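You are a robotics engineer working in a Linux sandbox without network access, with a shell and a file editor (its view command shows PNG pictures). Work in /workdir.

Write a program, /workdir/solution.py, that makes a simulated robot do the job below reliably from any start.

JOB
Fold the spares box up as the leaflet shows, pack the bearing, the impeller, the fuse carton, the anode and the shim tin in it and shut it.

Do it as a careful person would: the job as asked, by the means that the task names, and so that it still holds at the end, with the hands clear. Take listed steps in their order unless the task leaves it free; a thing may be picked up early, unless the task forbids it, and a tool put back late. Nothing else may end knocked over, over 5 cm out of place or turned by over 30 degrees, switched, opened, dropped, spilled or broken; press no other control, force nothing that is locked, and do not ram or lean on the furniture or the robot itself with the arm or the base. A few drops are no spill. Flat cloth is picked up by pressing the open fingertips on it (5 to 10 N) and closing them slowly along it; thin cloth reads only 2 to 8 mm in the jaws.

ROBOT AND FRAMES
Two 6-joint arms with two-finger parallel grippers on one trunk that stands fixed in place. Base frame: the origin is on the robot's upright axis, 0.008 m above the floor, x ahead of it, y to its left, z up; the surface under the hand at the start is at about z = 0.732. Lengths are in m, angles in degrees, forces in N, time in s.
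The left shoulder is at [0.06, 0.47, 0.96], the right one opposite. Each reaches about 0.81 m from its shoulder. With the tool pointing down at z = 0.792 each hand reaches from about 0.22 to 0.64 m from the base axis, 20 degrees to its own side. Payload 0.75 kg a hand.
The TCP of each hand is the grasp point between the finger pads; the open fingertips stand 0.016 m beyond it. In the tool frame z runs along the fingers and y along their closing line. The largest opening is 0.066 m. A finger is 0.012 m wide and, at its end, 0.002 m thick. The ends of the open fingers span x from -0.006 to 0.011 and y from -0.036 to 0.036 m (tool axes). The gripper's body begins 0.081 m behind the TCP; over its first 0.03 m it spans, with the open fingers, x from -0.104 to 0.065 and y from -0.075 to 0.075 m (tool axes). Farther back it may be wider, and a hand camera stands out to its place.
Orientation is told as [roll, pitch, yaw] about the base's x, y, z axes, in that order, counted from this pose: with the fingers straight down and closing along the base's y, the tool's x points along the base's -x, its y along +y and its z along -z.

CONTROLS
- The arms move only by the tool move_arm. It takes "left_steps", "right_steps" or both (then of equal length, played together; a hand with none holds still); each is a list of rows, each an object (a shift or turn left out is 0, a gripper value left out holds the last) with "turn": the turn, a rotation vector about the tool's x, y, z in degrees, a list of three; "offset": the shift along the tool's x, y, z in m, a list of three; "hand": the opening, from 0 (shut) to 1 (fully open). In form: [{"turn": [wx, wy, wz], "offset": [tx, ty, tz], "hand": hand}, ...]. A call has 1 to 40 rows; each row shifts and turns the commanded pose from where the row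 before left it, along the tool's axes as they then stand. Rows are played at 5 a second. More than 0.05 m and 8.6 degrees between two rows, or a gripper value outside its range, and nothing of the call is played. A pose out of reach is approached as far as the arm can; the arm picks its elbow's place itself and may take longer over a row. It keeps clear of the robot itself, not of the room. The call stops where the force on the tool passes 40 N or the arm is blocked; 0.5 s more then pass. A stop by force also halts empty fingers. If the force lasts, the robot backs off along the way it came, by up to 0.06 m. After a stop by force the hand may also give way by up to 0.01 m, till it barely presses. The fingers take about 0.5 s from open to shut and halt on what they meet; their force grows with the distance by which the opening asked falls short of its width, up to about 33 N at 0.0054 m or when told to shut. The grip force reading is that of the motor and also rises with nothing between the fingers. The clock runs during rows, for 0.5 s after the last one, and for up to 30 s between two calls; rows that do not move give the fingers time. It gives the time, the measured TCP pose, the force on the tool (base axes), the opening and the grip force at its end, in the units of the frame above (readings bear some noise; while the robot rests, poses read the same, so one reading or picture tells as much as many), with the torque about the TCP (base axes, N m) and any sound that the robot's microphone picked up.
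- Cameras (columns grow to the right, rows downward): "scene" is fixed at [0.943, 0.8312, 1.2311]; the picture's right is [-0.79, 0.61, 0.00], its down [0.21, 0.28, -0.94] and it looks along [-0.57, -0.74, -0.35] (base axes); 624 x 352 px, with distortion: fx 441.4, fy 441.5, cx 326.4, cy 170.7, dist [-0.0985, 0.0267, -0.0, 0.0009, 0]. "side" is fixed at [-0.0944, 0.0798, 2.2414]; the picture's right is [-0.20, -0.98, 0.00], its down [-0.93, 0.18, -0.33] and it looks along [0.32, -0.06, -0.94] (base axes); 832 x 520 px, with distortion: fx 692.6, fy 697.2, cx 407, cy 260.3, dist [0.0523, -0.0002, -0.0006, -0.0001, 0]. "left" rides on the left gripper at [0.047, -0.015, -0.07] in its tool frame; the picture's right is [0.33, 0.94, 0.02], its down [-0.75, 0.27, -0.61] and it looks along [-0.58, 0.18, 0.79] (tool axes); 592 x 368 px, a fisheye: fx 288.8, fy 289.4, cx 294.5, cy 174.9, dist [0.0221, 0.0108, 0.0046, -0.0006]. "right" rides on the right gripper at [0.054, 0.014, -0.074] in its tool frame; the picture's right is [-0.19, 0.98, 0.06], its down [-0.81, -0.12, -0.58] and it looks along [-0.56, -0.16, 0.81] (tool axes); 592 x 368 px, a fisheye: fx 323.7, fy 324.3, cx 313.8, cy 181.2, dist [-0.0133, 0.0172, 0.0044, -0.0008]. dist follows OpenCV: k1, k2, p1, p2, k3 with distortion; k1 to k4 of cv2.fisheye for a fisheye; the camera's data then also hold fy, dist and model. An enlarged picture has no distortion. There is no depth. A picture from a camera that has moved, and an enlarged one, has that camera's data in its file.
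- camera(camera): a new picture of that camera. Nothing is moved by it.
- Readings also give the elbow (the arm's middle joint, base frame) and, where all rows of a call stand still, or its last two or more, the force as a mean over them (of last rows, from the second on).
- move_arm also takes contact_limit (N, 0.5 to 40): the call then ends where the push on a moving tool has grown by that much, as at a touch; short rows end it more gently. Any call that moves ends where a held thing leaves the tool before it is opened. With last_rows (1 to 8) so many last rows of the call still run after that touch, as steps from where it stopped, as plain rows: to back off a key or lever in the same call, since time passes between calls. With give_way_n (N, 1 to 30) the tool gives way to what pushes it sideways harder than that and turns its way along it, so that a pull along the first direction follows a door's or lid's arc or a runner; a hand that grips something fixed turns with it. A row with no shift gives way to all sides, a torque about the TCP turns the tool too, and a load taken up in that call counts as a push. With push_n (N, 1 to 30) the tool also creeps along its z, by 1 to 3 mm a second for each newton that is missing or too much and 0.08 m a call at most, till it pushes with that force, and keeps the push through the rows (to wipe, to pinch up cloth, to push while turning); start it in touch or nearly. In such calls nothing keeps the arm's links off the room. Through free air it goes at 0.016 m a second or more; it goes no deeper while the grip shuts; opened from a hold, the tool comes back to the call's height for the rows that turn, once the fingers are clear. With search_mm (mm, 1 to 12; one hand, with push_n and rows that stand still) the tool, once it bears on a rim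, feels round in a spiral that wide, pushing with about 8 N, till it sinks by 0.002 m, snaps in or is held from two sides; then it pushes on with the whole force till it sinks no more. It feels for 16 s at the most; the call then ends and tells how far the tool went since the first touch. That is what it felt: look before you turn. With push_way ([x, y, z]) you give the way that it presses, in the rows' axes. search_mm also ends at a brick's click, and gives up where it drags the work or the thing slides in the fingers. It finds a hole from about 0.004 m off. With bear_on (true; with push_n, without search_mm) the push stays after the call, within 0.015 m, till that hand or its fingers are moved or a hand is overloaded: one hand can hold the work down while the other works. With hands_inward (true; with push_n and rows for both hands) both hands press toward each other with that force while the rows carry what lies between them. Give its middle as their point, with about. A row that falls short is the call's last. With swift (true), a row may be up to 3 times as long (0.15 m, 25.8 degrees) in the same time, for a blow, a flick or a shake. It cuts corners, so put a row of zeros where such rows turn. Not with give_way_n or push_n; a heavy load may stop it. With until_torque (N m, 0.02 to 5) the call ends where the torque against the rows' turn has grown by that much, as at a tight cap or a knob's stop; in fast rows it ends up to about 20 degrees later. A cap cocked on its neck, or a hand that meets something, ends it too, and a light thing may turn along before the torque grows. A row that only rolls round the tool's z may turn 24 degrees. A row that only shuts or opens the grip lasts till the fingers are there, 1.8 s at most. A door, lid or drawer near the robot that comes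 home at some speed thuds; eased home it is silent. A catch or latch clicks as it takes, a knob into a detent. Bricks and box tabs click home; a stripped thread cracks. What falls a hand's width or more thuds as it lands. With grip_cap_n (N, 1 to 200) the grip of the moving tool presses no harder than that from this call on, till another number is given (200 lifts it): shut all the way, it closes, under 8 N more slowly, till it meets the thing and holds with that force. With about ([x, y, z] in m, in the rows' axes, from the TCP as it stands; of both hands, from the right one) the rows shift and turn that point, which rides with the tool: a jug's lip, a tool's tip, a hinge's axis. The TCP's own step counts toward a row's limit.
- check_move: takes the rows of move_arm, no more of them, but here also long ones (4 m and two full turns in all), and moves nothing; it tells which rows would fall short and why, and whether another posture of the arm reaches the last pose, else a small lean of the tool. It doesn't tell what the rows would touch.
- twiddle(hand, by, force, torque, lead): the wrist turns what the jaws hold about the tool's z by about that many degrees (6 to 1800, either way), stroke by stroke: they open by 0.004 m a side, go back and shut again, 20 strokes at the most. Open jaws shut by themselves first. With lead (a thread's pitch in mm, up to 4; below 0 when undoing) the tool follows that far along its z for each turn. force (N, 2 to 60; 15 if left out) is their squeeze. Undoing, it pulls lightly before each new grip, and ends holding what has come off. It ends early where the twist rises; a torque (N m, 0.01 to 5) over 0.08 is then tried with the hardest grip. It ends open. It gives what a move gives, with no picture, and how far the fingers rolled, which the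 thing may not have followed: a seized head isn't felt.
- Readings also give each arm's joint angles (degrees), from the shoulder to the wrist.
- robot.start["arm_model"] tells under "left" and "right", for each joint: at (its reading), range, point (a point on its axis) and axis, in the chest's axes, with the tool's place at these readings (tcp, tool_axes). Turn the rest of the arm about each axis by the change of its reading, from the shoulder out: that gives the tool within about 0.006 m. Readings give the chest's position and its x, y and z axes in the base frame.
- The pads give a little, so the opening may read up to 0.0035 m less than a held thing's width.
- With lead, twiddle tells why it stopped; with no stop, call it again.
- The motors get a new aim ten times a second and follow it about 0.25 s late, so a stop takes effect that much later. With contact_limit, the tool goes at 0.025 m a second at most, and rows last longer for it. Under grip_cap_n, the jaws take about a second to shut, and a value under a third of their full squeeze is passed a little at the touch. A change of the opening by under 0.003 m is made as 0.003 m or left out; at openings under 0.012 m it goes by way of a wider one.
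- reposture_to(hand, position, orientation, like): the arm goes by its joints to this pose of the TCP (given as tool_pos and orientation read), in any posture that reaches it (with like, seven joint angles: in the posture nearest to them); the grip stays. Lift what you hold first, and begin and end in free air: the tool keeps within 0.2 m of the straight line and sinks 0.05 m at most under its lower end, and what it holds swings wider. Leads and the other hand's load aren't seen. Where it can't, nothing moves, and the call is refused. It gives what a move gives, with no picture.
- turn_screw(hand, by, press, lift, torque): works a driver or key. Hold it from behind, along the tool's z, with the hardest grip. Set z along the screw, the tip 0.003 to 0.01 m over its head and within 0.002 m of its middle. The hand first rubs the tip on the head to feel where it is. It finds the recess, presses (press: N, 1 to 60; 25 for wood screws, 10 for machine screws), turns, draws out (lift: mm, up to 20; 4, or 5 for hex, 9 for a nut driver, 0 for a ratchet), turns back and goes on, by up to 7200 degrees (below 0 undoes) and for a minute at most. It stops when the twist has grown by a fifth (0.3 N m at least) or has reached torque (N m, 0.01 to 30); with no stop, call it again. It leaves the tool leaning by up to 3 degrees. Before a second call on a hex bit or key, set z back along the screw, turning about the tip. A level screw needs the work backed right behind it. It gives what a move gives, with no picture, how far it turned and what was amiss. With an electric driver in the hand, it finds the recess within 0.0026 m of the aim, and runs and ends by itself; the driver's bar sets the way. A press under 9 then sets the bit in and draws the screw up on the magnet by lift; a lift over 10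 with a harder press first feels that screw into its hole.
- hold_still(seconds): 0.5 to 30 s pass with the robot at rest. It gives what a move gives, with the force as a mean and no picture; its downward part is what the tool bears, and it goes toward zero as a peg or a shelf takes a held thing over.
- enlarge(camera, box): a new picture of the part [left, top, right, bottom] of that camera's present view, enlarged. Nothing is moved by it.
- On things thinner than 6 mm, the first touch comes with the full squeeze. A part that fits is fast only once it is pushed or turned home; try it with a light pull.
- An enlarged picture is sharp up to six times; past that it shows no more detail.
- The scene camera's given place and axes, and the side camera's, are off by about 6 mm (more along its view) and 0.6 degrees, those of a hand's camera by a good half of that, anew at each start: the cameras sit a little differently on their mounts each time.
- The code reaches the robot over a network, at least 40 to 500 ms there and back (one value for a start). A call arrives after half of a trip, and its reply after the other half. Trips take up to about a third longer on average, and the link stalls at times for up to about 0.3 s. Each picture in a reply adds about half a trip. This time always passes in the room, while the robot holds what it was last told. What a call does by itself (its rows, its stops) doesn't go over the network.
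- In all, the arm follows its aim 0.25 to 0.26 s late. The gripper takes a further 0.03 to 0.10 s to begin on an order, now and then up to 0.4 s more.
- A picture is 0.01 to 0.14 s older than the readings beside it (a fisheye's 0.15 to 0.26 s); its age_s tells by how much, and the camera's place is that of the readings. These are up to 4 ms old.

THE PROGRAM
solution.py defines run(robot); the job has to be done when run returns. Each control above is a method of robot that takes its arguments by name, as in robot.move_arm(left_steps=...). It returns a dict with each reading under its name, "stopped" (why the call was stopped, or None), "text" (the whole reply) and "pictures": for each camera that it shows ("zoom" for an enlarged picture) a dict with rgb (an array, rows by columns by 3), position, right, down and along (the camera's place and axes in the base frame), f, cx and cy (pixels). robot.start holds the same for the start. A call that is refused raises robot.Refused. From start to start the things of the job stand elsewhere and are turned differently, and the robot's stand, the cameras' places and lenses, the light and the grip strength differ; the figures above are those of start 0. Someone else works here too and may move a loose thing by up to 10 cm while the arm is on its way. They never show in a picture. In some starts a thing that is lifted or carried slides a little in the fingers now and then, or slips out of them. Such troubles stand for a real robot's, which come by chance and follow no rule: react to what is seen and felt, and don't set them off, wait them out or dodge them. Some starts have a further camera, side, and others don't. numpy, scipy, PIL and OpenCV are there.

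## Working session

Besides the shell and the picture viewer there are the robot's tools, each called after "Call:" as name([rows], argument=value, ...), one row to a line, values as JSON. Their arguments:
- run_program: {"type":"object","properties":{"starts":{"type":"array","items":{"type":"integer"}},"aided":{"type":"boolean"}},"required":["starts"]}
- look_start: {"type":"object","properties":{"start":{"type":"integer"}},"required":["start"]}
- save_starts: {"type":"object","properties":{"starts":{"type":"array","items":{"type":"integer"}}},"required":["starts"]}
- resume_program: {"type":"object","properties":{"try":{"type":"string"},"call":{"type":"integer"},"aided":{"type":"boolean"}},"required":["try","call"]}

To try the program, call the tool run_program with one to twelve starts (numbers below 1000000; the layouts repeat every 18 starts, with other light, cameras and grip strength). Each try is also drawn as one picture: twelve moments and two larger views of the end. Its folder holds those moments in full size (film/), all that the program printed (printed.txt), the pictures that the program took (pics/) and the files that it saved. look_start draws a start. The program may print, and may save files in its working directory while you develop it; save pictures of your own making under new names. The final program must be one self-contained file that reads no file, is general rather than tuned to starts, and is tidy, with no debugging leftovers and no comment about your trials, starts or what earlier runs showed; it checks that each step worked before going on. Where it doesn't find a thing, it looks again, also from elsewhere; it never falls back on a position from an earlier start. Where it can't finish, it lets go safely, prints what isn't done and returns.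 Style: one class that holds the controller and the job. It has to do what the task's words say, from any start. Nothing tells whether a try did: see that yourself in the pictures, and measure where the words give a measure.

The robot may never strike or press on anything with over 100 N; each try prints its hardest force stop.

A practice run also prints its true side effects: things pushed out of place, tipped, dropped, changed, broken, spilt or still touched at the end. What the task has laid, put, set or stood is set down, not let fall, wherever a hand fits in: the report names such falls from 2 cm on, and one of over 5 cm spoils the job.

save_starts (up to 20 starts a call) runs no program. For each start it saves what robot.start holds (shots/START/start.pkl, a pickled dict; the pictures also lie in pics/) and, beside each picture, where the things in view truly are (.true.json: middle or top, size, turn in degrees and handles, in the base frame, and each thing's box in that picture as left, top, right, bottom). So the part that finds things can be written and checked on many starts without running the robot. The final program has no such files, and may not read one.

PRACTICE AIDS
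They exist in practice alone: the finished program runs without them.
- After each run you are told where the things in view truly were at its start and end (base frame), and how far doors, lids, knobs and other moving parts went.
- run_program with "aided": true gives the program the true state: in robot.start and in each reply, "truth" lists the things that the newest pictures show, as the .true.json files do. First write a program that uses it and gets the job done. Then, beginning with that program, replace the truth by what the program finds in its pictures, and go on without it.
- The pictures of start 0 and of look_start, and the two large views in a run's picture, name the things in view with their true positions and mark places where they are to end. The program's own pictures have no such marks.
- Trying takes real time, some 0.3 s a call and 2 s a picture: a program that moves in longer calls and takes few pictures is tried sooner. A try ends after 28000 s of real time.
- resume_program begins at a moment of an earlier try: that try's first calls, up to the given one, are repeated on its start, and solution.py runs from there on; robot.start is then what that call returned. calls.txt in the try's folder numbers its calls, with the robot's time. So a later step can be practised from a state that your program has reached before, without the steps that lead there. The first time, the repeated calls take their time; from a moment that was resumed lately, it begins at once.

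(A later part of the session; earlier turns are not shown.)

```bash
cd /workdir && wc -l src/*.py && grep -n "def \|^class " src/*.py | head -200
```

```text
   385 src/a_head.py
   312 src/a_strokes.py
   251 src/b_motion.py
   245 src/c_see.py
   175 src/d_look.py
   675 src/e_job.py
  2043 total
src/a_head.py:23:def require(condition, complaint):
src/a_head.py:30:def sin(a):
src/a_head.py:34:def cos(a):
src/a_head.py:38:def atan2(y, x):
src/a_head.py:42:def norm(v):
src/a_head.py:46:def unit(v):
src/a_head.py:50:def at(x=0, y=0, z=0):
src/a_head.py:57:def turn(axis, angle):
src/a_head.py:66:def rx(angle):
src/a_head.py:70:def ry(angle):
src/a_head.py:74:def rz(angle):
src/a_head.py:78:def inv(frame):
src/a_head.py:82:def apply(frame, points):
src/a_head.py:87:def from_vector(v):
src/a_head.py:93:def to_vector(frame):
src/a_head.py:98:def yaw(frame):
src/a_head.py:102:def tool(x, y, z, lean_x=0, lean_y=0, heading=0, finger=0):
src/a_head.py:107:def beyond(points, low, high):
src/a_head.py:139:def links(hand, q):
src/a_head.py:147:def forward(hand, q):
src/a_head.py:151:def joints(hand, pose):
src/a_head.py:166:def lag(hand, q, way):
src/a_head.py:179:def balls(hand, q, opening, loaded=False):
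src/a_head.py:193:def mirrored(half):
src/a_head.py:197:def blank_panels():
src/a_head.py:210:        def flip(outline):
src/a_head.py:236:def panel_frames(angles):
src/a_head.py:246:def prisms(frame, angles):
src/a_head.py:251:def rim(corners):
src/a_head.py:264:def stretches(frame, angles, which=slice(None)):
src/a_head.py:268:def box_distance(points, angles, pieces=PIECES):
src/a_head.py:277:def project(picture, points):
src/a_head.py:285:def sample(picture, image, points):
src/a_head.py:291:def rays(picture, pixels):
src/a_head.py:299:def outside(sights, solids):
src/a_head.py:316:def trace(picture, mask, signal):
src/a_head.py:327:def match_edges(picture, view, angles, gate):
src/a_head.py:344:def along(edges, ends, f):
src/a_head.py:351:def fit_outline(pictures, model, spread, gates=(30, 12, 4, 2)):
src/a_head.py:358:        def misses(v):
src/a_head.py:372:def on_plane(camera, sights, height):
src/a_head.py:378:def grow(mask, size):
src/a_head.py:382:def shrink(mask, size):
src/a_strokes.py:4:def variants(stroke, *options):
src/a_strokes.py:8:def lid_frame(back, lid=0):
src/a_strokes.py:12:def tipped(angle):
src/a_strokes.py:16:def holding(xs, ys, leans, headings):
src/a_strokes.py:28:def side_pin(g, end):
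src/a_strokes.py:32:def wall_grip(leans=(0,), headings=(0, 180)):
src/a_strokes.py:40:def straddle(panel):
src/a_strokes.py:47:def straddle_stroke(panel, upright, roll):
src/a_strokes.py:60:def side_sweep(g, end, start=15):
src/a_strokes.py:69:def ear_sweep(g, end, start=0):
src/a_strokes.py:83:def ear_pinch(g, end, side=85):
src/a_strokes.py:90:def wall_lift():
src/a_strokes.py:98:def side_grip(leans=(38, 46), ys=(25, 45), sides=(1,)):
src/a_strokes.py:115:def roll_over(start=40, bend=15):
src/a_strokes.py:130:def lid_lift():
src/a_strokes.py:132:    def stroke(lean):
src/a_strokes.py:141:def wing_frame(g, lid, angle):
src/a_strokes.py:145:def wing_lift(g, lid, start=0):
src/a_strokes.py:157:def wing_pinch(g, lid):
src/a_strokes.py:164:def flap_fold(back, lid, start):
src/a_strokes.py:177:def lid_push():
src/a_strokes.py:192:def flap_tuck():
src/a_strokes.py:204:def stages():
src/a_strokes.py:239:def discs(*layers):
src/a_strokes.py:243:def block(length, width, height, tint):
src/a_strokes.py:268:def in_box(places):
src/a_strokes.py:272:def is_near(points, place):
src/a_strokes.py:276:def extents(shape, places):
src/a_strokes.py:282:def likeness(image, weights, shape, ground, angle, cell, foot):
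src/a_strokes.py:304:def grasp(heading, pitch, roll=0):
src/b_motion.py:1:class SparesBox:
src/b_motion.py:4:    def __init__(self, robot):
src/b_motion.py:25:    def call(self, name, **arguments):
src/b_motion.py:32:    def opening(self, hand):
src/b_motion.py:35:    def read_pose(self, hand):
src/b_motion.py:40:    def true_joints(self, hand):
src/b_motion.py:43:    def postures(self, hand, poses):
src/b_motion.py:47:    def reached(self, hand):
src/b_motion.py:50:    def aimed(self, hand):
src/b_motion.py:53:    def command(self, hand, q):
src/b_motion.py:56:    def anchor(self, hand, q):
src/b_motion.py:66:    def rows_to(self, hand, command, opening):
src/b_motion.py:75:    def play(self, hand, path, openings=None, **options):
src/b_motion.py:112:    def can_follow(self, hand, path):
src/b_motion.py:115:    def go(self, hand, poses, openings=None, step=12, **options):
src/b_motion.py:131:    def grip(self, hand, opening, force=200):
src/b_motion.py:135:    def give(self, hand):
src/b_motion.py:139:    def deflection(self, hand):
src/b_motion.py:143:    def set_press(self, hand, force):
src/b_motion.py:147:    def press(self, hand, force):
src/b_motion.py:157:    def rise(self, hand, height, opening=None):
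src/b_motion.py:170:    def joint_room(self, hand, q):
src/b_motion.py:174:    def scene_distance(self, points):
src/b_motion.py:181:    def room(self, hand, q, opening=JAWS, alone=True, off_box=False, loaded=False):
src/b_motion.py:199:    def gap_to_other(self, hand, centres, radii):
src/b_motion.py:203:    def margins(self, hand, paths, boxes, opening=JAWS, **context):
src/b_motion.py:209:    def merits(self, hand, paths, boxes, opening=JAWS, **context):
src/b_motion.py:212:    def choose(self, hand, paths, opening=JAWS):
src/b_motion.py:223:    def choose_hand(self, paths):
src/b_motion.py:227:    def travel(self, hand, pose, opening=JAWS):
src/b_motion.py:248:    def park(self, hand):
src/c_see.py:3:    def snap(self, hand):
src/c_see.py:13:    def camera(self, picture):
src/c_see.py:17:    def fingers(self, picture):
src/c_see.py:28:    def tints(picture):
src/c_see.py:33:    def learn_colours(self, pictures):
src/c_see.py:50:    def label(self, picture):
src/c_see.py:70:    def from_above(self, picture, image, points):
src/c_see.py:73:    def search(self, evidence, template, angles, cell):
src/c_see.py:88:    def search_blank(self, pictures):
src/c_see.py:90:        def evidence(points):
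src/c_see.py:93:        def template(points):
src/c_see.py:99:    def locate_camera(self, picture, blanks):
src/c_see.py:109:    def fingertips(self, pictures):
src/c_see.py:122:    def calibrate(self, pictures, tips=()):
src/c_see.py:127:        def misses(x):
src/c_see.py:143:    def calibration_poses(self, hand, taken, count):
src/c_see.py:167:    def find_leaflet(self, pictures):
src/c_see.py:169:        def evidence(points):
src/c_see.py:178:        def template(points):
src/c_see.py:185:    def find_table(self, pictures):
src/c_see.py:191:    def find_furniture(self, pictures):
src/c_see.py:197:    def scout(self):
src/c_see.py:219:    def survey(self):
src/d_look.py:1:    def view(self, hand, points, direction, distance):
src/d_look.py:23:    def fit_box(self, pictures, names, gates):
src/d_look.py:27:        def model(x):
src/d_look.py:40:    def scan_angle(self, pictures, name):
src/d_look.py:58:    def estimate(self, pictures, expected):
src/d_look.py:73:    def look(self, hand, expected=None):
src/d_look.py:90:    def on_top(self, points, margin=0):
src/d_look.py:97:    def spare_distance(self, points, name):
src/d_look.py:103:    def unexplained(self, picture, points, name):
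src/d_look.py:112:    def detect(self, picture, name, shape, expected):
src/d_look.py:141:    def spot(self, pictures, name, expected=None):
src/d_look.py:154:    def seek(self, names, near, pictures=()):
src/e_job.py:3:    def gaps(self, boxes, points=None):
src/e_job.py:10:    def passing_gaps(self, boxes, points=None):
src/e_job.py:17:    def overlaps(self, boxes):
src/e_job.py:21:    def off_leaflet(self, boxes):
src/e_job.py:27:    def route(self, move):
src/e_job.py:32:    def stroke_costs(self, boxes, stage):
src/e_job.py:38:    def place_costs(self, boxes, stage, gap):
src/e_job.py:48:    def best_place(self, stage, gap):
src/e_job.py:61:    def set_aside(self, name, box):
src/e_job.py:73:    def make_room(self, stage, gap=35):
src/e_job.py:92:    def begin(self, panel, *others):
src/e_job.py:97:    def fetch_blank(self):
src/e_job.py:104:    def drag(self, move):
src/e_job.py:116:    def carry(self, move):
src/e_job.py:142:    def hold(self, hand, paths, force=22):
src/e_job.py:154:    def take_wall(self, move=np.eye(4)):
src/e_job.py:162:    def take_sheet(self, hand=LEFT):
src/e_job.py:165:    def feel_height(self, hand, path, expected):
src/e_job.py:174:    def load_offset(self, hand, panel, force):
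src/e_job.py:179:    def lift_edge(self, hand, panel, upright, limits):
src/e_job.py:200:    def prise(self, panel, least):
src/e_job.py:215:    def fold_side(self, g):
src/e_job.py:236:    def fold_ear(self, g, hand):
src/e_job.py:254:    def raise_front_wall(self):
src/e_job.py:268:    def roll_front_wall(self):
src/e_job.py:288:    def latch_tabs(self, path, openings):
src/e_job.py:296:    def rock_wall(self, on):
src/e_job.py:302:    def seat_tabs(self):
src/e_job.py:310:    def lock_front_wall(self):
src/e_job.py:320:    def raise_back_wall(self):
src/e_job.py:350:    def open_lid(self):
src/e_job.py:353:    def look_at_lid(self, expected):
src/e_job.py:356:    def fold_wing(self, g):
src/e_job.py:381:    def fold_flap(self):
src/e_job.py:397:    def lid_gap(self, reach):
src/e_job.py:402:    def bars_lid(self, name):
src/e_job.py:405:    def lays(self, shape, targets):
src/e_job.py:416:    def gape(self, place, span):
src/e_job.py:420:    def plan_transfer(self, name, targets):
src/e_job.py:445:    def lookout(self, hand, start):
src/e_job.py:452:    def follow(self, picture, name, start):
src/e_job.py:467:    def approach(self, name, targets):
src/e_job.py:492:    def leaning(self, hand, name, start):
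src/e_job.py:502:    def pick_and_place(self, hand, name, span, start, end):
src/e_job.py:524:    def transfer(self, name, targets):
src/e_job.py:537:    def stow(self, name):
src/e_job.py:546:    def take_stock(self, hand, name):
src/e_job.py:558:    def pack(self, name):
src/e_job.py:572:    def shut(self):
src/e_job.py:585:    def tip_lid(self):
src/e_job.py:595:    def tuck_flap(self):
src/e_job.py:616:    def let_go(self):
src/e_job.py:629:    def steps(self):
src/e_job.py:631:        def both(task, step, *hand):
src/e_job.py:646:    def attempt(self, step, *arguments):
src/e_job.py:661:    def report(self, trouble):
src/e_job.py:664:    def work(self):
src/e_job.py:673:def run(robot):
```

```bash
cd /workdir && cat src/e_job.py | sed -n 1,330p
```

```text
    # ------------------------------------------------------------ placing the box

    def gaps(self, boxes, points=None):
        """Distance of points, or else of the loose spares' middles, from the footprint of the box at these places."""
        if points is None:
            points = np.reshape([place[:3, 3] for place in self.spares.values()], (-1, 3))
        outline = np.vstack(prisms(np.eye(4), self.angles))[:, :2]
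        return beyond(apply(inv(boxes), points)[..., :2], outline.min(0) + 15, outline.max(0) - 15) - 15

    def passing_gaps(self, boxes, points=None):
        """The least such distance while the box is on its way to these places."""
        move = inv(self.box) @ boxes
        stages = [self.box @ at(share * move[..., 0, 3], share * move[..., 1, 3]) @ rz(share * yaw(move))
                  for share in (.25, .5, .75, 1)]
        return self.gaps(self.off_leaflet(np.array(stages)), points).min(0)

    def overlaps(self, boxes):
        """How deeply the box would run into each spare on its way to these places."""
        return np.maximum(np.minimum(self.gaps(self.box), 20) - self.passing_gaps(boxes), 0)

    def off_leaflet(self, boxes):
        """These places of the box, drawn back by as much as it would touch the leaflet."""
        x, y, z = np.moveaxis(apply(inv(self.leaflet) @ boxes, stretches(np.eye(4), self.angles)[::5, 0]), -1, 0)
        into = (x + 7 - z * sin(LEAFLET_LEAN) / cos(LEAFLET_LEAN)) * (np.abs(y) < LEAFLET_SIZE[0] / 2 + 12)
        return self.leaflet @ at(-into.max(-1).clip(0)) @ inv(self.leaflet) @ boxes

    def route(self, move):
        """Stages of a move of the box that pass the leaflet."""
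        stages = np.array([from_vector(share * to_vector(move)) for share in np.linspace(.1, 1, 10)])
        return inv(self.box) @ self.off_leaflet(self.box @ stages)

    def stroke_costs(self, boxes, stage):
        """How badly the strokes of a stage lack room with the box at each place."""
        merits = np.array([np.max([self.merits(hand, paths[:, ::1 + paths.shape[1] // 19], boxes, opening).max(-1)
                                   for hand, paths in choices.items()], 0) for opening, choices in STAGES[stage]])
        return (np.maximum(10 - merits, 0) ** 2 + 6 * np.maximum(-merits, 0) ** 2).sum(0)

    def place_costs(self, boxes, stage, gap):
        """How badly the strokes and the box itself lack room with the box at each place."""
        points = apply(boxes, stretches(np.eye(4), self.angles)[::7, 0])
        margin = np.minimum(beyond(points, PLATE[0] + (0, 0, 765), PLATE[1]), points[..., 0] - 105)
        corners = apply(inv(self.leaflet) @ boxes, PIECES[0][1])
        return (self.stroke_costs(boxes, stage) + .2 * norm(to_vector(inv(self.box) @ boxes))
                + 3 * np.maximum(8 - margin.min(-1), 0) ** 2
                + (.2 * np.maximum(gap - self.gaps(boxes), 0) ** 2 + 2 * self.overlaps(boxes) ** 2).sum(-1)
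                + np.maximum(self.table[0, 0] + 15 - corners[..., 0].min(-1), 0) ** 2)

    def best_place(self, stage, gap):
        """The best place for the box at this stage, with an eye on the next ones, and its cost; None if it may stay."""
        boxes, totals = self.box[None], np.array([np.inf])
        here = self.place_costs(self.box, stage, gap)
        for spread in (1.2, .8, .6, .4, .25, .15, .1) if here > 110 else ():
            x, y, angle = self.random.normal(0, spread * np.array([[35], [70], [14 * (self.angles["far side"] > 50)]]), (3, 80))
            more = self.off_leaflet(at(x, y) @ self.random.choice(boxes[totals.argsort()[:5]], 80) @ rz(angle))
            ahead = sum(25 * np.log1p(self.stroke_costs(more, later) / 100)
                        for later in list(STAGES)[list(STAGES).index(stage) + 1:][:3])
            boxes, totals = np.r_[boxes, more], np.r_[totals, self.place_costs(more, stage, gap) + ahead]
        there = self.place_costs(boxes[totals.argmin()], stage, gap)
        return (boxes[totals.argmin()], there) if there < .8 * here - 80 else (None, here)

    def set_aside(self, name, box):
        """Move a spare to where the box does not meet it on its way to that place."""
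        spots = self.leaflet @ at(*np.mgrid[-320:220:20, -460:560:20].reshape(2, -1), -1.5)
        places = spots[:, :3, 3]
        others = [norm(places - place[:3, 3]) - 15 for other, place in self.spares.items() if other != name]
        room = np.min([self.gaps(self.box, places), self.passing_gaps(box, places), self.scene_distance(places), *others], 0)
        reach = norm((places - SHOULDER[LEFT if self.spares[name][1, 3] > 0 else RIGHT])[:, :2])
        merits = (np.interp(room, [-200, 60, 150], [-200, 60, 90])
                  - np.interp(reach, [200, 290, 470, 620, 680], [99, 0, 0, 25, 99])
                  - 999 * (~self.on_top(places, 55) | (places[:, 0] < 250)))
        self.transfer(name, inv(self.box) @ spots[np.argsort(-merits)[:3]])

    def make_room(self, stage, gap=35):
        """Shift the box to where the strokes of a stage can be made, `gap` from the spares, or move those out of its way."""
        moved = []
        for _ in range(4):
            box, cost = self.best_place(stage, gap)
            if cost > 500 and stage != "lid" and not moved:
                spares, self.spares = self.spares, {}
                goal, goal_cost = self.best_place(stage, gap)
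                self.spares, goal = spares, self.box if goal is None else goal
                if goal_cost < cost - 350:
                    self.let_go()
                    moved = list(compress(spares, (self.gaps(goal) < 55) | (self.overlaps(goal) > 0)))
                    for name in moved:
                        self.set_aside(name, goal)
                    continue
            if box is None:
                return
            (self.carry if self.angles["far side"] > 50 else self.drag)(inv(self.box) @ box)

    def begin(self, panel, *others):
        """Make room for folding a panel; from then on it may move, and these others with it."""
        self.make_room(panel)
        self.loose = [panel, *others]

    def fetch_blank(self):
        """Find the blank; one that lies far to a side is drawn within easy reach of both arms and surveyed again."""
        self.survey()
        if abs(self.box[1, 3] + 60) > 260:
            self.make_room("far side")
            self.survey()

    def drag(self, move):
        """Slide the flat blank under two fingertips, set ahead of its middle so that it does not turn."""
        self.let_go()
        way = unit(move[:3, 3])
        paths = at(*45 * way) @ holding((0,), (55,), (0, -15, 15, -30, 30), (-90, 90))
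        hand, path = self.choose_hand(np.concatenate([paths, at(*9 * way) @ move @ paths[:, -1:]], 1))
        self.hold(hand, path[None, :-1], 10)
        self.go(hand, at(*9 * way) @ self.route(move) @ self.aimed(hand), step=6)
        self.box = self.box @ move
        self.rise(hand, 75)
        self.look(hand)

    def carry(self, move):
        """Lift the box a little by its front wall, or by a side before that is made, and take it as far as one grip allows."""
        self.let_go()
        if self.angles["inner wall"] > 80:
            hands, grips, lift = [RIGHT], wall_grip(), at(z=12)
        else:
            raised = [g for g in SIDES if self.angles[SIDES[g] + " side"] > 50]
            hands, grips, lift = HANDS, side_grip((20, -20, 35, -35), (45, 0), raised), at(z=7)
        for move in self.route(move)[[9, 6, 4]]:
            paths = np.concatenate([grips, move @ grips[:, -1:]], 1)
            if max(self.merits(hand, paths, self.box, 30).max() for hand in hands) > -3:
                break
        if self.angles["inner wall"] > 80:
            hand, on = RIGHT, self.take_wall(move)
        else:
            hand, (above, near, on, _) = self.choose_hand(paths)
            self.travel(hand, above)
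            self.go(hand, [near, on])
            self.take_sheet(hand)
        self.park(OTHER[hand])
        self.go(hand, [lift @ on, *(lift @ self.route(move) @ on), move @ on], step=8)
        self.box = self.box @ move
        self.grip(hand, 50)
        self.rise(hand, 75)
        self.look(hand)

    def hold(self, hand, paths, force=22):
        """Pin the box down with both open fingertips, unless that hand is doing so."""
        if self.trim[hand] and hand not in self.adrift:
            return
        self.rise(hand, 75)
        path = self.choose(hand, paths)
        self.travel(hand, path[0])
        self.go(hand, path[1:], step=20)
        landed = self.reached(hand)
        self.press(hand, force)
        self.box = self.box @ at(*.8 * (self.reached(hand) - landed)[:2, 3])

    def take_wall(self, move=np.eye(4)):
        """The right hand grips the finished front wall so that it can make that move with it."""
        above, on, _ = self.choose(RIGHT, np.concatenate([wall_grip(), move @ wall_grip()[:, 1:]], 1), 30)
        self.travel(RIGHT, above, 30)
        self.go(RIGHT, on, step=15)
        require(5 < self.grip(RIGHT, 0) < 14, "the front wall is not in the jaws")
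        return on

    def take_sheet(self, hand=LEFT):
        require(.8 < self.grip(hand, 0) < 6, "the card is not in the jaws")

    def feel_height(self, hand, path, expected):
        """Come down by the first three poses till the fingertips touch; gives the others, shifted by what was felt."""
        self.go(hand, path[1:3], step=15)
        self.press(hand, 7)
        self.set_press(hand, 0)
        return at(z=np.clip(self.reached(hand)[2, 3] - expected, -5, 5)) @ path[3:]

    # ------------------------------------------------------------ folding

    def load_offset(self, hand, panel, force):
        """How far toward a panel's edge, from the middle between the fingertips, the hand bears on what is under it."""
        along = (self.box @ CREASE[panel])[:3, 1]
        return -1000 * along @ self.reply[hand + "_wrist_torque"] / force

    def lift_edge(self, hand, panel, upright, limits):
        """One straddle; first the hand rolls a step toward its inner fingertip for each limit that the load lies beyond."""
        poses, openings = straddle_stroke(panel, upright, -3.8)
        self.travel(hand, poses[0])
        self.go(hand, poses[1:3], step=15)
        self.press(hand, 26)
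        for roll, limit in zip((-3.1, -2.4, -1.7), limits):
            if self.load_offset(hand, panel, 26) < limit:
                break
            poses, openings = straddle_stroke(panel, upright, roll)
            self.go(hand, poses[2])
        self.go(hand, poses[3], openings[3], grip_cap_n=12)
        caught = self.grip(hand, openings[3], 12) > 55
        if caught:
            self.go(hand, poses[4:-5], openings[4:-5])
        self.set_press(hand, 4)
        self.grip(hand, self.opening(hand) + 6, 12)
        if caught:
            self.go(hand, poses[-5:], openings[-5:])
        self.rise(hand, 75, JAWS)

    def prise(self, panel, least):
        """Lift a flat panel far enough that its edge stays off the top."""
        self.let_go()
        for limits in 2 * [(0, 18), (0, 0), (0,), (0, 18, 18)]:
            if self.angles[panel] > least:
                return
            hand, path = self.choose_hand(straddle(panel))
            try:
                self.lift_edge(hand, panel, path[0], limits)
            except RuntimeError as trouble:
                self.report(trouble)
                self.let_go()
            self.look(hand, {panel: 14})
        require(self.angles[panel] > least, f"the {panel} does not come off the top")

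    def fold_side(self, g):
        side = SIDES[g] + " side"
        if self.angles[side] > 68:
            return
        self.begin(side, SIDES[g] + " front ear", SIDES[g] + " back ear")
        self.prise(side, 7)
        sweeps = {hand: side_sweep(g, end, self.angles[side]) for hand, end in ENDS.items()}
        hand = max(ENDS, key=lambda each: self.merits(each, sweeps[each], self.box).max())
        self.hold(OTHER[hand], side_pin(g, -ENDS[hand]))
        path = self.choose(hand, sweeps[hand])
        self.travel(hand, path[0])
        path = self.feel_height(hand, path, 0)
        self.go(hand, path[:-6], step=8, grip_cap_n=200)
        with suppress(RuntimeError):  # the ears may stop the last of the stroke
            self.go(hand, path[-6:-4], step=5)
            self.call("hold_still", seconds=1)
        self.go(hand, path[-4:])
        self.let_go()
        self.look(hand, {side: 75, SIDES[g] + " front ear": -8, SIDES[g] + " back ear": -8})
        require(self.angles[side] > 66, f"the {side} has not stayed up")

    def fold_ear(self, g, hand):
        side, ear, end = SIDES[g] + " side", SIDES[g] + (" back ear" if hand == LEFT else " front ear"), ENDS[hand]
        self.begin(ear, side)
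        self.hold(OTHER[hand], PINS[OTHER[hand]])
        if self.angles[ear] < 55:
            path = self.choose(hand, ear_sweep(g, end, self.angles[ear]))
            self.travel(hand, path[0])
            self.go(hand, path[1:])
            self.angles[ear] = 65
        path, openings = self.choose(hand, ear_pinch(g, end, self.angles[side]), 45), EAR_PINCH[:, 3]
        self.travel(hand, path[0], openings[0])
        self.go(hand, path[1:], openings[1:], step=15, grip_cap_n=200)
        doubled = 4.5 < self.grip(hand, 0) < 11
        self.grip(hand, 14)
        self.go(hand, [*path[-2:1:-1], at(0, -20 * end) @ path[0]], [*openings[-2:1:-1], openings[0]], step=15)
        self.look(hand, {ear: 92, side: self.angles[side]})
        require(doubled, f"the {ear} was not pressed flat")

    def raise_front_wall(self):
        if self.angles["front wall"] > 28:
            return
        self.begin("front wall", "wall top")
        self.prise("wall top", 9)
        self.hold(LEFT, PINS[LEFT])
        path = self.choose(RIGHT, wall_lift(), 40)
        self.travel(RIGHT, path[0], 40)
        self.go(RIGHT, self.feel_height(RIGHT, path, 0), step=9, grip_cap_n=200)
        self.let_go()
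        self.angles["wall top"] = max(self.angles["wall top"], 17)
        self.look(RIGHT, {"front wall": 40})
        require(self.angles["front wall"] > 28, "the front wall has not stayed up")

    def roll_front_wall(self):
        self.begin("inner wall", "front wall", "wall top", "far side", "near side")
        path = self.choose(LEFT, side_grip())
        self.travel(LEFT, path[0])
        self.go(LEFT, path[1:])
        self.take_sheet()
        self.press(LEFT, 9)
        path = self.choose(RIGHT, roll_over(self.angles["front wall"], self.angles["wall top"] + self.angles["inner wall"]))
        openings = ROLL_OVER[:, 6] - ROLL_OVER[:, 7]
        self.travel(RIGHT, path[0])
        for rows, force in ((slice(1, 7), 200), (slice(7, 11), 12), (slice(11, 17), 200)):
            self.go(RIGHT, path[rows], openings[rows], step=6, grip_cap_n=force)
        latched = any(self.latch_tabs(path[17:], openings[17:]) for _ in range(7))
        self.angles.update({"front wall": 52, "wall top": 57, "inner wall": 44})
        self.go(RIGHT, path[15], JAWS, grip_cap_n=200)
        self.let_go()
        require(latched, "the inner wall has not stayed down")
        self.angles.update(FRONT_FOLDED)
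        self.look(RIGHT, {})

    def latch_tabs(self, path, openings):
        """Pinch the double wall and rock it; tells whether it then stays shut."""
        for rows in (slice(0, 2), slice(2, 3), slice(3, None)):
            self.go(RIGHT, path[rows], openings[rows], step=6, grip_cap_n=200)
        require(self.grip(RIGHT, 0) > 6.3, "the inner wall has not come along")
        self.rock_wall(path[-1])
        return 6 < self.grip(RIGHT, 0, 5) < 13

    def rock_wall(self, on):
        """Rock the double wall in a light grip, so that the tabs drop into their slots."""
        self.grip(RIGHT, 0, 7)
        self.go(RIGHT, at(0, -78, 10) @ rx([-7, 5, -7, 0]) @ at(0, 78, -14) @ on)
        self.grip(RIGHT, 30)

    def seat_tabs(self):
        self.let_go()
        self.hold(RIGHT, at(z=49) @ holding((0,), (-75,), (0, -12), (-90, 90)), 28)
        height = self.reached(RIGHT)[2, 3]
        self.rise(RIGHT, 110)
        self.look(RIGHT, {})
        require(41 < height < 55, "the front wall was not pressed home")

    def lock_front_wall(self):
        if not self.clicked or self.angles["inner wall"] < 80:
            self.roll_front_wall()
        for _ in range(3):
            self.seat_tabs()
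            if self.clicked:
                return
            self.rock_wall(self.take_wall())
        raise RuntimeError("the tabs have not clicked home")

    def raise_back_wall(self):
        if self.angles["back wall"] > 20:
            return
        self.begin("back wall", "lid", "flap")
        self.let_go()
        path = self.choose(LEFT, lid_lift(), 30)
        self.travel(LEFT, path[0])
        on = self.take_wall(tipped(20))
        self.go(RIGHT, tipped(20) @ on)
        try:
            self.go(LEFT, path[1:3], step=20)
```

```bash
cd /workdir && cat src/c_see.py && sed -n 85,175p src/d_look.py
```

```text
    # ------------------------------------------------------------ seeing

    def snap(self, hand):
        """A picture of the hand's camera, with what is needed to place it."""
        picture = dict(self.call("camera", camera=hand)["pictures"][hand])
        u, _, v = np.linalg.svd(np.column_stack([picture["right"], picture["down"], picture["along"]]))
        given = at(*1000 * np.array(picture["position"]))
        given[:3, :3] = u @ v
        pose = self.read_pose(hand)
        picture.update(hand=hand, q=joints(hand, pose), opening=self.opening(hand), seat=inv(pose) @ given)
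        return picture

    def camera(self, picture):
        hand = picture["hand"]
        return self.stand[hand] @ forward(hand, picture["q"] + self.zero[hand]) @ picture["seat"] @ self.mount[hand]

    def fingers(self, picture):
        """Mask of the hand's own fingers."""
        mask = np.zeros(picture["rgb"].shape[:2], "u1")
        for g in SIDES:
            corners = (FINGER_HULL + [0, picture["opening"] / 2, 0]) * [1, g, 1]
            corners = np.linspace(corners[:, None], corners[None], 5).reshape(-1, 3)
            pixels = project(picture, apply(inv(picture["seat"] @ self.mount[picture["hand"]]), corners))
            cv2.fillConvexPoly(mask, cv2.convexHull(pixels.round().astype("i4")), 1)
        return grow(mask, 7)

    @staticmethod
    def tints(picture):
        """Smoothed picture, its redness (against green) and its warmth (red against blue)."""
        smooth = cv2.GaussianBlur(picture["rgb"].astype("f4"), (0, 0), .8) + 4
        return smooth, np.log(smooth[..., 0] / smooth[..., 1]), np.log(smooth[..., 0] / smooth[..., 2])

    def learn_colours(self, pictures):
        """How the top and the card look to a camera: the least and the most red of the tints that fill the work area."""
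        samples = []
        for picture in pictures:
            smooth, redness, warmth = self.tints(picture)
            rows, columns = np.nonzero(~self.fingers(picture) & (smooth.max(2) > 50))
            x, y, _ = on_plane(self.camera(picture), rays(picture, np.c_[columns, rows]), self.box[2, 3]).T
            inside = (x > 230) & (x < 500) & (np.abs(y - self.box[1, 3]) < 400)
            samples.append(np.dstack([redness, warmth])[rows, columns][inside])
        red, warm = np.vstack(samples).T
        require(len(red) > 1000, "the top is not to be seen")
        top, card = np.percentile(red, [5, 95])
        for _ in range(5):
            share = (red - top) / (card - top)
            top, card = np.median(red[share < .2]), np.median(red[share > .8])
        self.colours[pictures[0]["hand"]] = top, card, np.median(warm[share > .8])

    def label(self, picture):
        """Add masks of card and top to a picture, and two sets of edges: those of the box and of its dark, steep panels."""
        smooth, redness, warmth = self.tints(picture)
        top_red, card_red, card_warmth = self.colours[picture["hand"]]
        share, clear = (redness - top_red) / (card_red - top_red), ~self.fingers(picture)
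        card = grow(shrink(clear & (share > .6) & (warmth > .6 * card_warmth) & (smooth[..., 0] > 42), 3), 3)
        _, parts, sizes, _ = cv2.connectedComponentsWithStats(card.astype("u1"))
        card &= sizes[parts, cv2.CC_STAT_AREA] > min(3500, card.sum() / 4)
        top = clear & (share < .3) & (smooth[..., 1] > 30) & (smooth[..., 0] < 240)
        outline = trace(picture, card & ~shrink(card, 3) & grow(shrink(top, 9), 17) & shrink(clear, 9),
                        smooth[..., 0] - .7 * np.exp(top_red) * smooth[..., 1])
        if self.table is not None:
            places = apply(inv(self.leaflet), on_plane(self.camera(picture), outline[:, 0], self.box[2, 3]))
            outline = outline[(places[:, :2] > self.table[0] + (12, 30)).all(1)]
        light = cv2.medianBlur(cv2.morphologyEx(picture["rgb"][..., 1], cv2.MORPH_OPEN, np.ones((5, 5))), 5)
        steps = cv2.Canny((80 * np.log(light / 16 + 1)).astype("u1"), 25, 50, L2gradient=True) > 0
        shades = trace(picture, steps & shrink(grow(card, 5), 13), -light.astype("f4"))
        picture.update(card=card, top=top, clear=clear, edges=(outline, shades))
        return picture

    def from_above(self, picture, image, points):
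        return sample(picture, image, apply(inv(self.camera(picture)), points))

    def search(self, evidence, template, angles, cell):
        """Where a template, drawn for each angle, best matches a map of the top."""
        xs, ys = np.arange(-250, 1200, cell), np.arange(-800, 800, cell)
        seen = evidence(np.stack(np.broadcast_arrays(xs, ys[:, None], self.box[2, 3]), -1)).astype("f4")
        half = 390 // cell
        offsets = cell * np.arange(-half, half + 1)
        drawn = template(np.stack(np.broadcast_arrays(offsets, offsets[:, None], 0), -1)).astype("f4")
        matches = []
        for angle in angles:
            turned = cv2.warpAffine(drawn, cv2.getRotationMatrix2D((half, half), -angle, 1), drawn.shape)
            score = cv2.matchTemplate(seen, turned, cv2.TM_CCORR) / np.abs(drawn).sum()
            row, column = np.unravel_index(score.argmax(), score.shape)
            matches.append((score.max(), at(xs[column + half], ys[row + half], self.box[2, 3]) @ rz(angle)))
        return max(matches, key=lambda match: match[0])

    def search_blank(self, pictures):
        """How well the blank shows in these pictures, and its rough place."""
        def evidence(points):
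            return np.clip(sum(self.from_above(p, p["card"] * 1. - p["top"], points) for p in pictures), -1, 1)

        def template(points):
            distance = box_distance(points, {})
            return 2. * (distance < 0) - (distance < 40)

        return self.search(evidence, template, range(-60, 61, 3), 5)

    def locate_camera(self, picture, blanks):
        """Fit the camera's pose over the flat blank, which lies near one of these places; tells whether the outline matched."""
        spread = np.array([20, 20, 20, 4, 4, 4])
        fits = [(guess, *fit_outline([picture], lambda v: ([inv(guess @ from_vector(v))], {}), spread))
                for guess in inv(np.reshape(blanks, (-1, 4, 4))) @ self.camera(picture)]
        guess, x, slopes, misses = max(fits, key=lambda fit: np.sum(np.abs(fit[3]) < 1))
        doubt = 2 * inv(slopes.T @ slopes + np.diag(.1 / spread ** 2)) + np.diag([.4, .4, .4, .15, .15, .15]) ** 2
        picture.update(over_blank=guess @ from_vector(x), weight=np.linalg.cholesky(inv(doubt)).T)
        return len(misses) > 80 and np.mean(np.abs(misses) < 1) > .85

    def fingertips(self, pictures):
        """Rays to the corners of the open fingertips, which stay dark in all pictures of one camera."""
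        first = pictures[0]
        light = np.percentile([picture["rgb"].max(2) for picture in pictures], 70, axis=0)
        corners = []
        for g, corner in zip(SIDES, TIP_CORNERS):
            tip, inner = project(first, apply(inv(first["seat"]), [corner, (12, 38 * g, 5)]))
            left, top = tip.round().astype(int) - 35
            patch = light[top:top + 70, left:left + 70]
            dark = np.argwhere(patch < np.mean(np.percentile(patch, [2, 70])))[:, ::-1] + [left, top]
            corners.append(dark[np.argsort(dark @ (inner - tip))[:14]].mean(0))
        return rays(first, corners)

    def calibrate(self, pictures, tips=()):
        """Joint offsets, the places of the arms and their cameras, and that of the blank, from located pictures of it."""
        spread = np.array([1, .5, .5, 3, 2, 2, 4, 4, 4, .45, .45, .45, 3, 3, 2, .4, .4, .1])
        height = self.box[2, 3]

        def misses(x):
            self.box = at(*x[:3]) @ rz(x[3])
            parts = [[(x[2] - height) / 10], x[4:]]
            for hand, v in zip(HANDS, x[4:].reshape(2, -1) * spread):
                self.zero[hand], self.mount[hand] = v[:6], from_vector(v[6:12])
                self.stand[hand] = at(*SHOULDER[hand]) @ from_vector(v[12:]) @ inv(at(*SHOULDER[hand]))
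            parts += [p["weight"] @ to_vector(inv(self.box @ p["over_blank"]) @ self.camera(p)) for p in pictures]
            for hand, sights in zip(HANDS, tips):
                corners = apply(inv(self.lenses[hand]["seat"] @ self.mount[hand]), TIP_CORNERS)
                parts.append((corners - sights * norm(corners)[:, None]).ravel() / .8)
            return np.concatenate(parts)

        fit = least_squares(misses, np.r_[self.box[:3, 3], yaw(self.box), np.zeros(36)], loss="soft_l1", f_scale=2,
                            x_scale=np.r_[5, 5, 5, np.ones(37)], max_nfev=30, ftol=1e-4)
        return np.median(np.abs(misses(fit.x)[37:]))

    def calibration_poses(self, hand, taken, count):
        """Views of the blank whose postures differ most from each other and from those taken."""
        random, n = self.random, 3000
        turned = tool(0, 0, 0, random.uniform(-35, 25, n), random.uniform(-15, 50, n) * (1 if hand == LEFT else -1),
                      random.uniform(-180, 180, n))
        ends = min(-220, -self.box[1, 3]), max(280, -self.box[1, 3])
        poses = at(random.uniform(-150, 150, n), random.uniform(*ends, n), random.uniform(50, 130, n)) @ turned
        corners = np.vstack(prisms(np.eye(4), {}))
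        corners = corners[(np.abs(corners[:, 0]) > 125) | (corners[:, 1] < -184) | (corners[:, 1] > 300)]
        corners = corners[apply(self.box, corners)[:, 0] > PLATE[1, 0] + 20]
        in_view = sample(taken[0], taken[0]["clear"], apply(inv(poses @ taken[0]["seat"]), corners))
        both_sides = np.minimum(in_view @ (corners[:, 0] > 0), in_view @ (corners[:, 0] < 0))
        q = self.postures(hand, self.box @ poses)
        good = (self.room(hand, q, alone=False) > 30) & ((self.box @ poses @ taken[0]["seat"])[:, 0, 3] > 220)
        require(good.any(), f"the {hand} hand cannot look at the blank")
        shown = in_view.sum(1) + 2 * np.minimum(both_sides, 8)
        good &= shown >= np.percentile(shown[good], 70)
        poses, q = poses[good], q[good] * [2.5, 2, 1.5, 1, 1, .6]
        known, picks = [p["q"] * [2.5, 2, 1.5, 1, 1, .6] for p in taken], []
        for _ in range(min(count, len(q))):
            picks.append(norm(q[:, None] - np.array(known)).min(1).argmax())
            known.append(q[picks[-1]])
        return poses[sorted(picks, key=lambda i: q[i, 5])]

    def find_leaflet(self, pictures):
        """The leaflet's foot: the front edge of the strip of the top that paper hides from every view."""
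        def evidence(points):
            papers = []
            for p in pictures:
                blue = self.tints(p)[0][..., 2]
                papers.append(p["clear"] & ~p["top"] & ~p["card"] & (blue > 1.2 * np.median(blue[p["top"]])))
            hidden = sum(self.from_above(p, paper, points) for p, paper in zip(pictures, papers))
            bare = sum(self.from_above(p, shrink(p["top"], 3), points) for p in pictures)
            return (hidden - 3 * bare) / (hidden + 3 * bare + .5)

        def template(points):
            depth, along = points[..., 0], np.abs(points[..., 1]) - LEAFLET_SIZE[0] / 2
            return np.where((depth > 0) & (along < 0), 1, -1) * (np.abs(depth) < 15) * (along < 40)

        score, foot = self.search(evidence, template, np.arange(-45, 60.), 3)
        return foot if score > .25 else None

    def find_table(self, pictures):
        """Least and greatest x and y, in the leaflet's frame, of the part of the top that has been seen."""
        grid = np.stack(np.broadcast_arrays(np.arange(-500, 200, 5), np.arange(-800, 800, 5)[:, None], 0), -1)
        votes = sum(self.from_above(p, p["top"] * 2. - p["clear"], apply(self.leaflet, grid)) for p in pictures)
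        return np.percentile(grid[grow(shrink(votes > 0, 9), 9)][:, :2], [.5, 99.5], axis=0)

    def find_furniture(self, pictures):
        self.leaflet = self.find_leaflet(pictures)
        require(self.leaflet is not None, "the leaflet is not to be seen")
        self.table = self.find_table(pictures)
        require(self.table[0, 1] > -700, "the wall at the end of the top is not to be seen")

    def scout(self):
        """Look over the work area and find the blank roughly; gives the pictures, and those located over the blank."""
        self.box, self.leaflet, self.table, self.spares = at(z=732), None, None, {}
        for hand in HANDS:
            self.anchor(hand, joints(hand, HOME[hand]))
        pictures, finds = [], []
        views = np.array([(420, 330, 0), (400, 110, -10), (260, 80, 0), (280, 330, -25)], float)
        if self.lenses:  # a further attempt looks from elsewhere
            views += self.random.uniform((-30, -110, -25), (0, -40, 10), (4, 3))
        for hand, g in ((LEFT, 1), (RIGHT, -1)):
            own = []
            for x, y, heading in views:
                self.travel(hand, inv(self.box) @ tool(x, g * y, 1000, 0, g * 8, g * heading))
                own.append(self.snap(hand))
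            self.learn_colours(own)
            finds.append(self.search_blank([self.label(picture) for picture in own]))
            pictures += own
            self.lenses[hand] = own[0]
        self.box = max(finds, key=lambda find: find[0])[1]
        blanks = [place @ at(0, [-45, 45, 0]) for _, place in finds if norm((place - self.box)[:3, 3]) < 100]
        return pictures, [picture for picture in pictures if self.locate_camera(picture, blanks)]

    def survey(self):
        """Find the blank, the leaflet and the spares, and calibrate both arms on the blank's outline."""
        self.surveyed = False
        pictures, located = self.scout()
        require(located, "the blank is not to be seen")
        seeing = {picture["hand"] for picture in located}
        self.calibrate(located)
        self.find_furniture([picture for picture in pictures if picture["hand"] in seeing])
        for hand in sorted(HANDS, key=lambda each: each not in seeing):
            own = []
            for pose in self.calibration_poses(hand, [p for p in pictures if p["hand"] == hand], 9):
                self.travel(hand, pose)
                own.append(self.snap(hand))
            if hand not in seeing:
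                self.learn_colours(own)
            pictures += own
            located += [picture for picture in own if self.locate_camera(self.label(picture), self.box)]
            self.park(hand)
            self.calibrate(located)
        located = [picture for picture in pictures if self.locate_camera(self.label(picture), self.box)]
        counts = [sum(picture["hand"] == hand for picture in located) for hand in HANDS]
        tips = [self.fingertips([picture for picture in pictures if picture["hand"] == hand]) for hand in HANDS]
        require(min(counts) > 3 and self.calibrate(located, tips) < 1.5, "the blank's outline does not match")
        self.find_furniture(pictures)
        self.seek(SPARES, self.box, pictures[:8])
        self.surveyed = True

                self.outcomes = [{}]
                return pictures
            self.box, self.angles = box, before
        raise RuntimeError("the box's outline does not match")

    def on_top(self, points, margin=0):
        """Whether points lie over the open part of the top, in front of the leaflet or beside it."""
        x, y, _ = np.moveaxis(apply(inv(self.leaflet), points), -1, 0)
        depth = np.where(np.abs(y) < LEAFLET_SIZE[0] / 2 + 12 + margin, -12, 260)
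        (front, right), (_, left) = self.table
        return np.min([x - front, depth - x, y - right, left - y], 0) > margin

    def spare_distance(self, points, name):
        """How far points are, seen from above, from all spares but that one."""
        places = {**self.spares, **{other: self.box @ place for other, place in self.packed.items()}}
        distances = [norm(points[..., :2] - place[:2, 3]) - 25 for other, place in places.items() if other != name]
        return np.min([np.full(points.shape[:-1], 999), *distances], 0)

    def unexplained(self, picture, points, name):
        """Whether a picture looks down on these points with no standing panel, furniture or other spare there."""
        camera = self.camera(picture)
        sights = unit(points - camera[:3, 3])
        behind = points + sights * ((points[..., 2:] - self.box[2, 3] - 15) / np.maximum(-sights[..., 2:], .1))
        past = outside(sights.reshape(-1, 3) @ camera[:3, :3], prisms(inv(camera) @ self.box, self.angles)[1:]) > .015
        free = np.min([self.spare_distance(behind, name), self.scene_distance(points), beyond(points, *PLATE)], 0) > 8
        return past.reshape(free.shape) & free & self.on_top(behind, 10) & (sights[..., 2] < -.72)

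    def detect(self, picture, name, shape, expected):
        """The best match for a spare in a picture: its likeness and its place."""
        dull = shape.face[0][-1] in (STEEL, RUBBER)  # so that it stands out from the card, too
        covered = ~(picture["top"] | dull & picture["card"])
        logs = np.log(cv2.GaussianBlur(picture["rgb"].astype("f4"), (0, 0), .6) + 15)
        tints = np.dstack([logs[..., 1], logs[..., 0] - logs[..., 1], logs[..., 2] - logs[..., 1], covered])
        camera = self.camera(picture)
        shaded = (camera @ inv(picture["seat"]) - self.box)[2, 3] < 55  # by the hand itself, so brightness tells little
        place, foot = at(*(camera[:2, 3] + 150 * camera[:2, 2]), self.box[2, 3] - 1.5), np.zeros(3)
        for cell, half, angles in ((2.5, 320, range(0, 180, 15)), (1.2, 50, range(-28, 29, 4)), (.7, 44, (-2, 0, 2))):
            offsets = np.arange(-half, half + .1, cell)
            points = apply(place, np.stack(np.broadcast_arrays(offsets, offsets[:, None], shape.height), -1))
            pixels = project(picture, apply(inv(camera), points)).astype("f4")
            image = cv2.remap(tints, pixels, None, cv2.INTER_LINEAR, borderMode=cv2.BORDER_REPLICATE)
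            possible = self.from_above(picture, shrink(picture["clear"], 15), points) * self.on_top(points)
            ground = CARDBOARD if expected is not None and in_box(inv(self.box) @ expected) else BENCH
            weights = np.array([.35 if shaded else 1, 2.5, 1.5, 0])
            if shape.height > LYING:  # a plain side is told by its outline, and easily taken for something else
                weights[[0, 3]] = .35, 2 * (dull or ground is BENCH)
                possible = possible * (self.unexplained(picture, points, name) | is_near(points, expected))
            scores = np.array([likeness(image, weights, shape, ground, angle, cell, foot) for angle in angles]) * possible
            index, row, column = np.unravel_index(scores.argmax(), scores.shape)
            expected = place = place @ at(offsets[column], offsets[row]) @ rz(angles[index])
            eye = (inv(place) @ camera)[:3, 3]
            foot = eye * shape.height / eye[2]
            if scores.max() < .25:
                break
        return scores.max(), place

    def spot(self, pictures, name, expected=None):
        """Note where a spare is and how it lies, if a picture shows it; where it is expected, a weaker likeness will do."""
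        finds = []
        for picture, shape in product(pictures, SPARES[name] if name in self.upset else SPARES[name][:1]):
            score, place = self.detect(picture, name, shape, expected)
            near = is_near(place[:3, 3], expected)
            if score + .24 * near > .62:
                unchanged = shape == self.shapes.get(name)
                finds.append((score + (.24 + .2 * unchanged) * near - .12 * (shape.height > LYING), place, shape))
        if finds:
            _, self.spares[name], self.shapes[name] = max(finds, key=lambda find: find[0])
        return bool(finds)

    def seek(self, names, near, pictures=()):
        """Look the top over, beginning near a place, till these spares are found."""
        unseen = apply(self.leaflet, list(product(range(-330, 200, 45), range(-540, 560, 45), [20])))
        unseen, names = unseen[self.on_top(unseen, 15)], list(names)
        while True:
            names = [name for name in names if not (pictures and self.spot(pictures, name))]
            for picture in pictures:
                eye = self.camera(picture)[:3, 3]
                rings = unseen[:, None] + apply(rz(np.arange(0, 360, 45)), [(35, 0, 0)])[:, 0]
                whole = self.from_above(picture, picture["clear"], rings).min(1) > .5
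                unseen = unseen[~whole | (norm((unseen - eye)[:, :2]) > .7 * (eye - unseen)[:, 2])]
            if not names or not len(unseen):
                return not names
            first = unseen[norm(unseen - near[:3, 3]).argmin()]
            hand = LEFT if first[1] > 0 else RIGHT
            homeward = (SHOULDER[hand] - first) * (1, 1, 0)
            direction = unit(homeward) * np.clip(norm(homeward) / 350 - 1.2, 0, .9) + (0, 0, 1)
            self.park(OTHER[hand])
            patch = apply(inv(self.box), unseen[norm(unseen - first) < 125])
            pictures = [self.view(hand, patch, direction @ self.box[:3, :3], 270)]
            unseen = unseen[norm(unseen - first) > 50]
```

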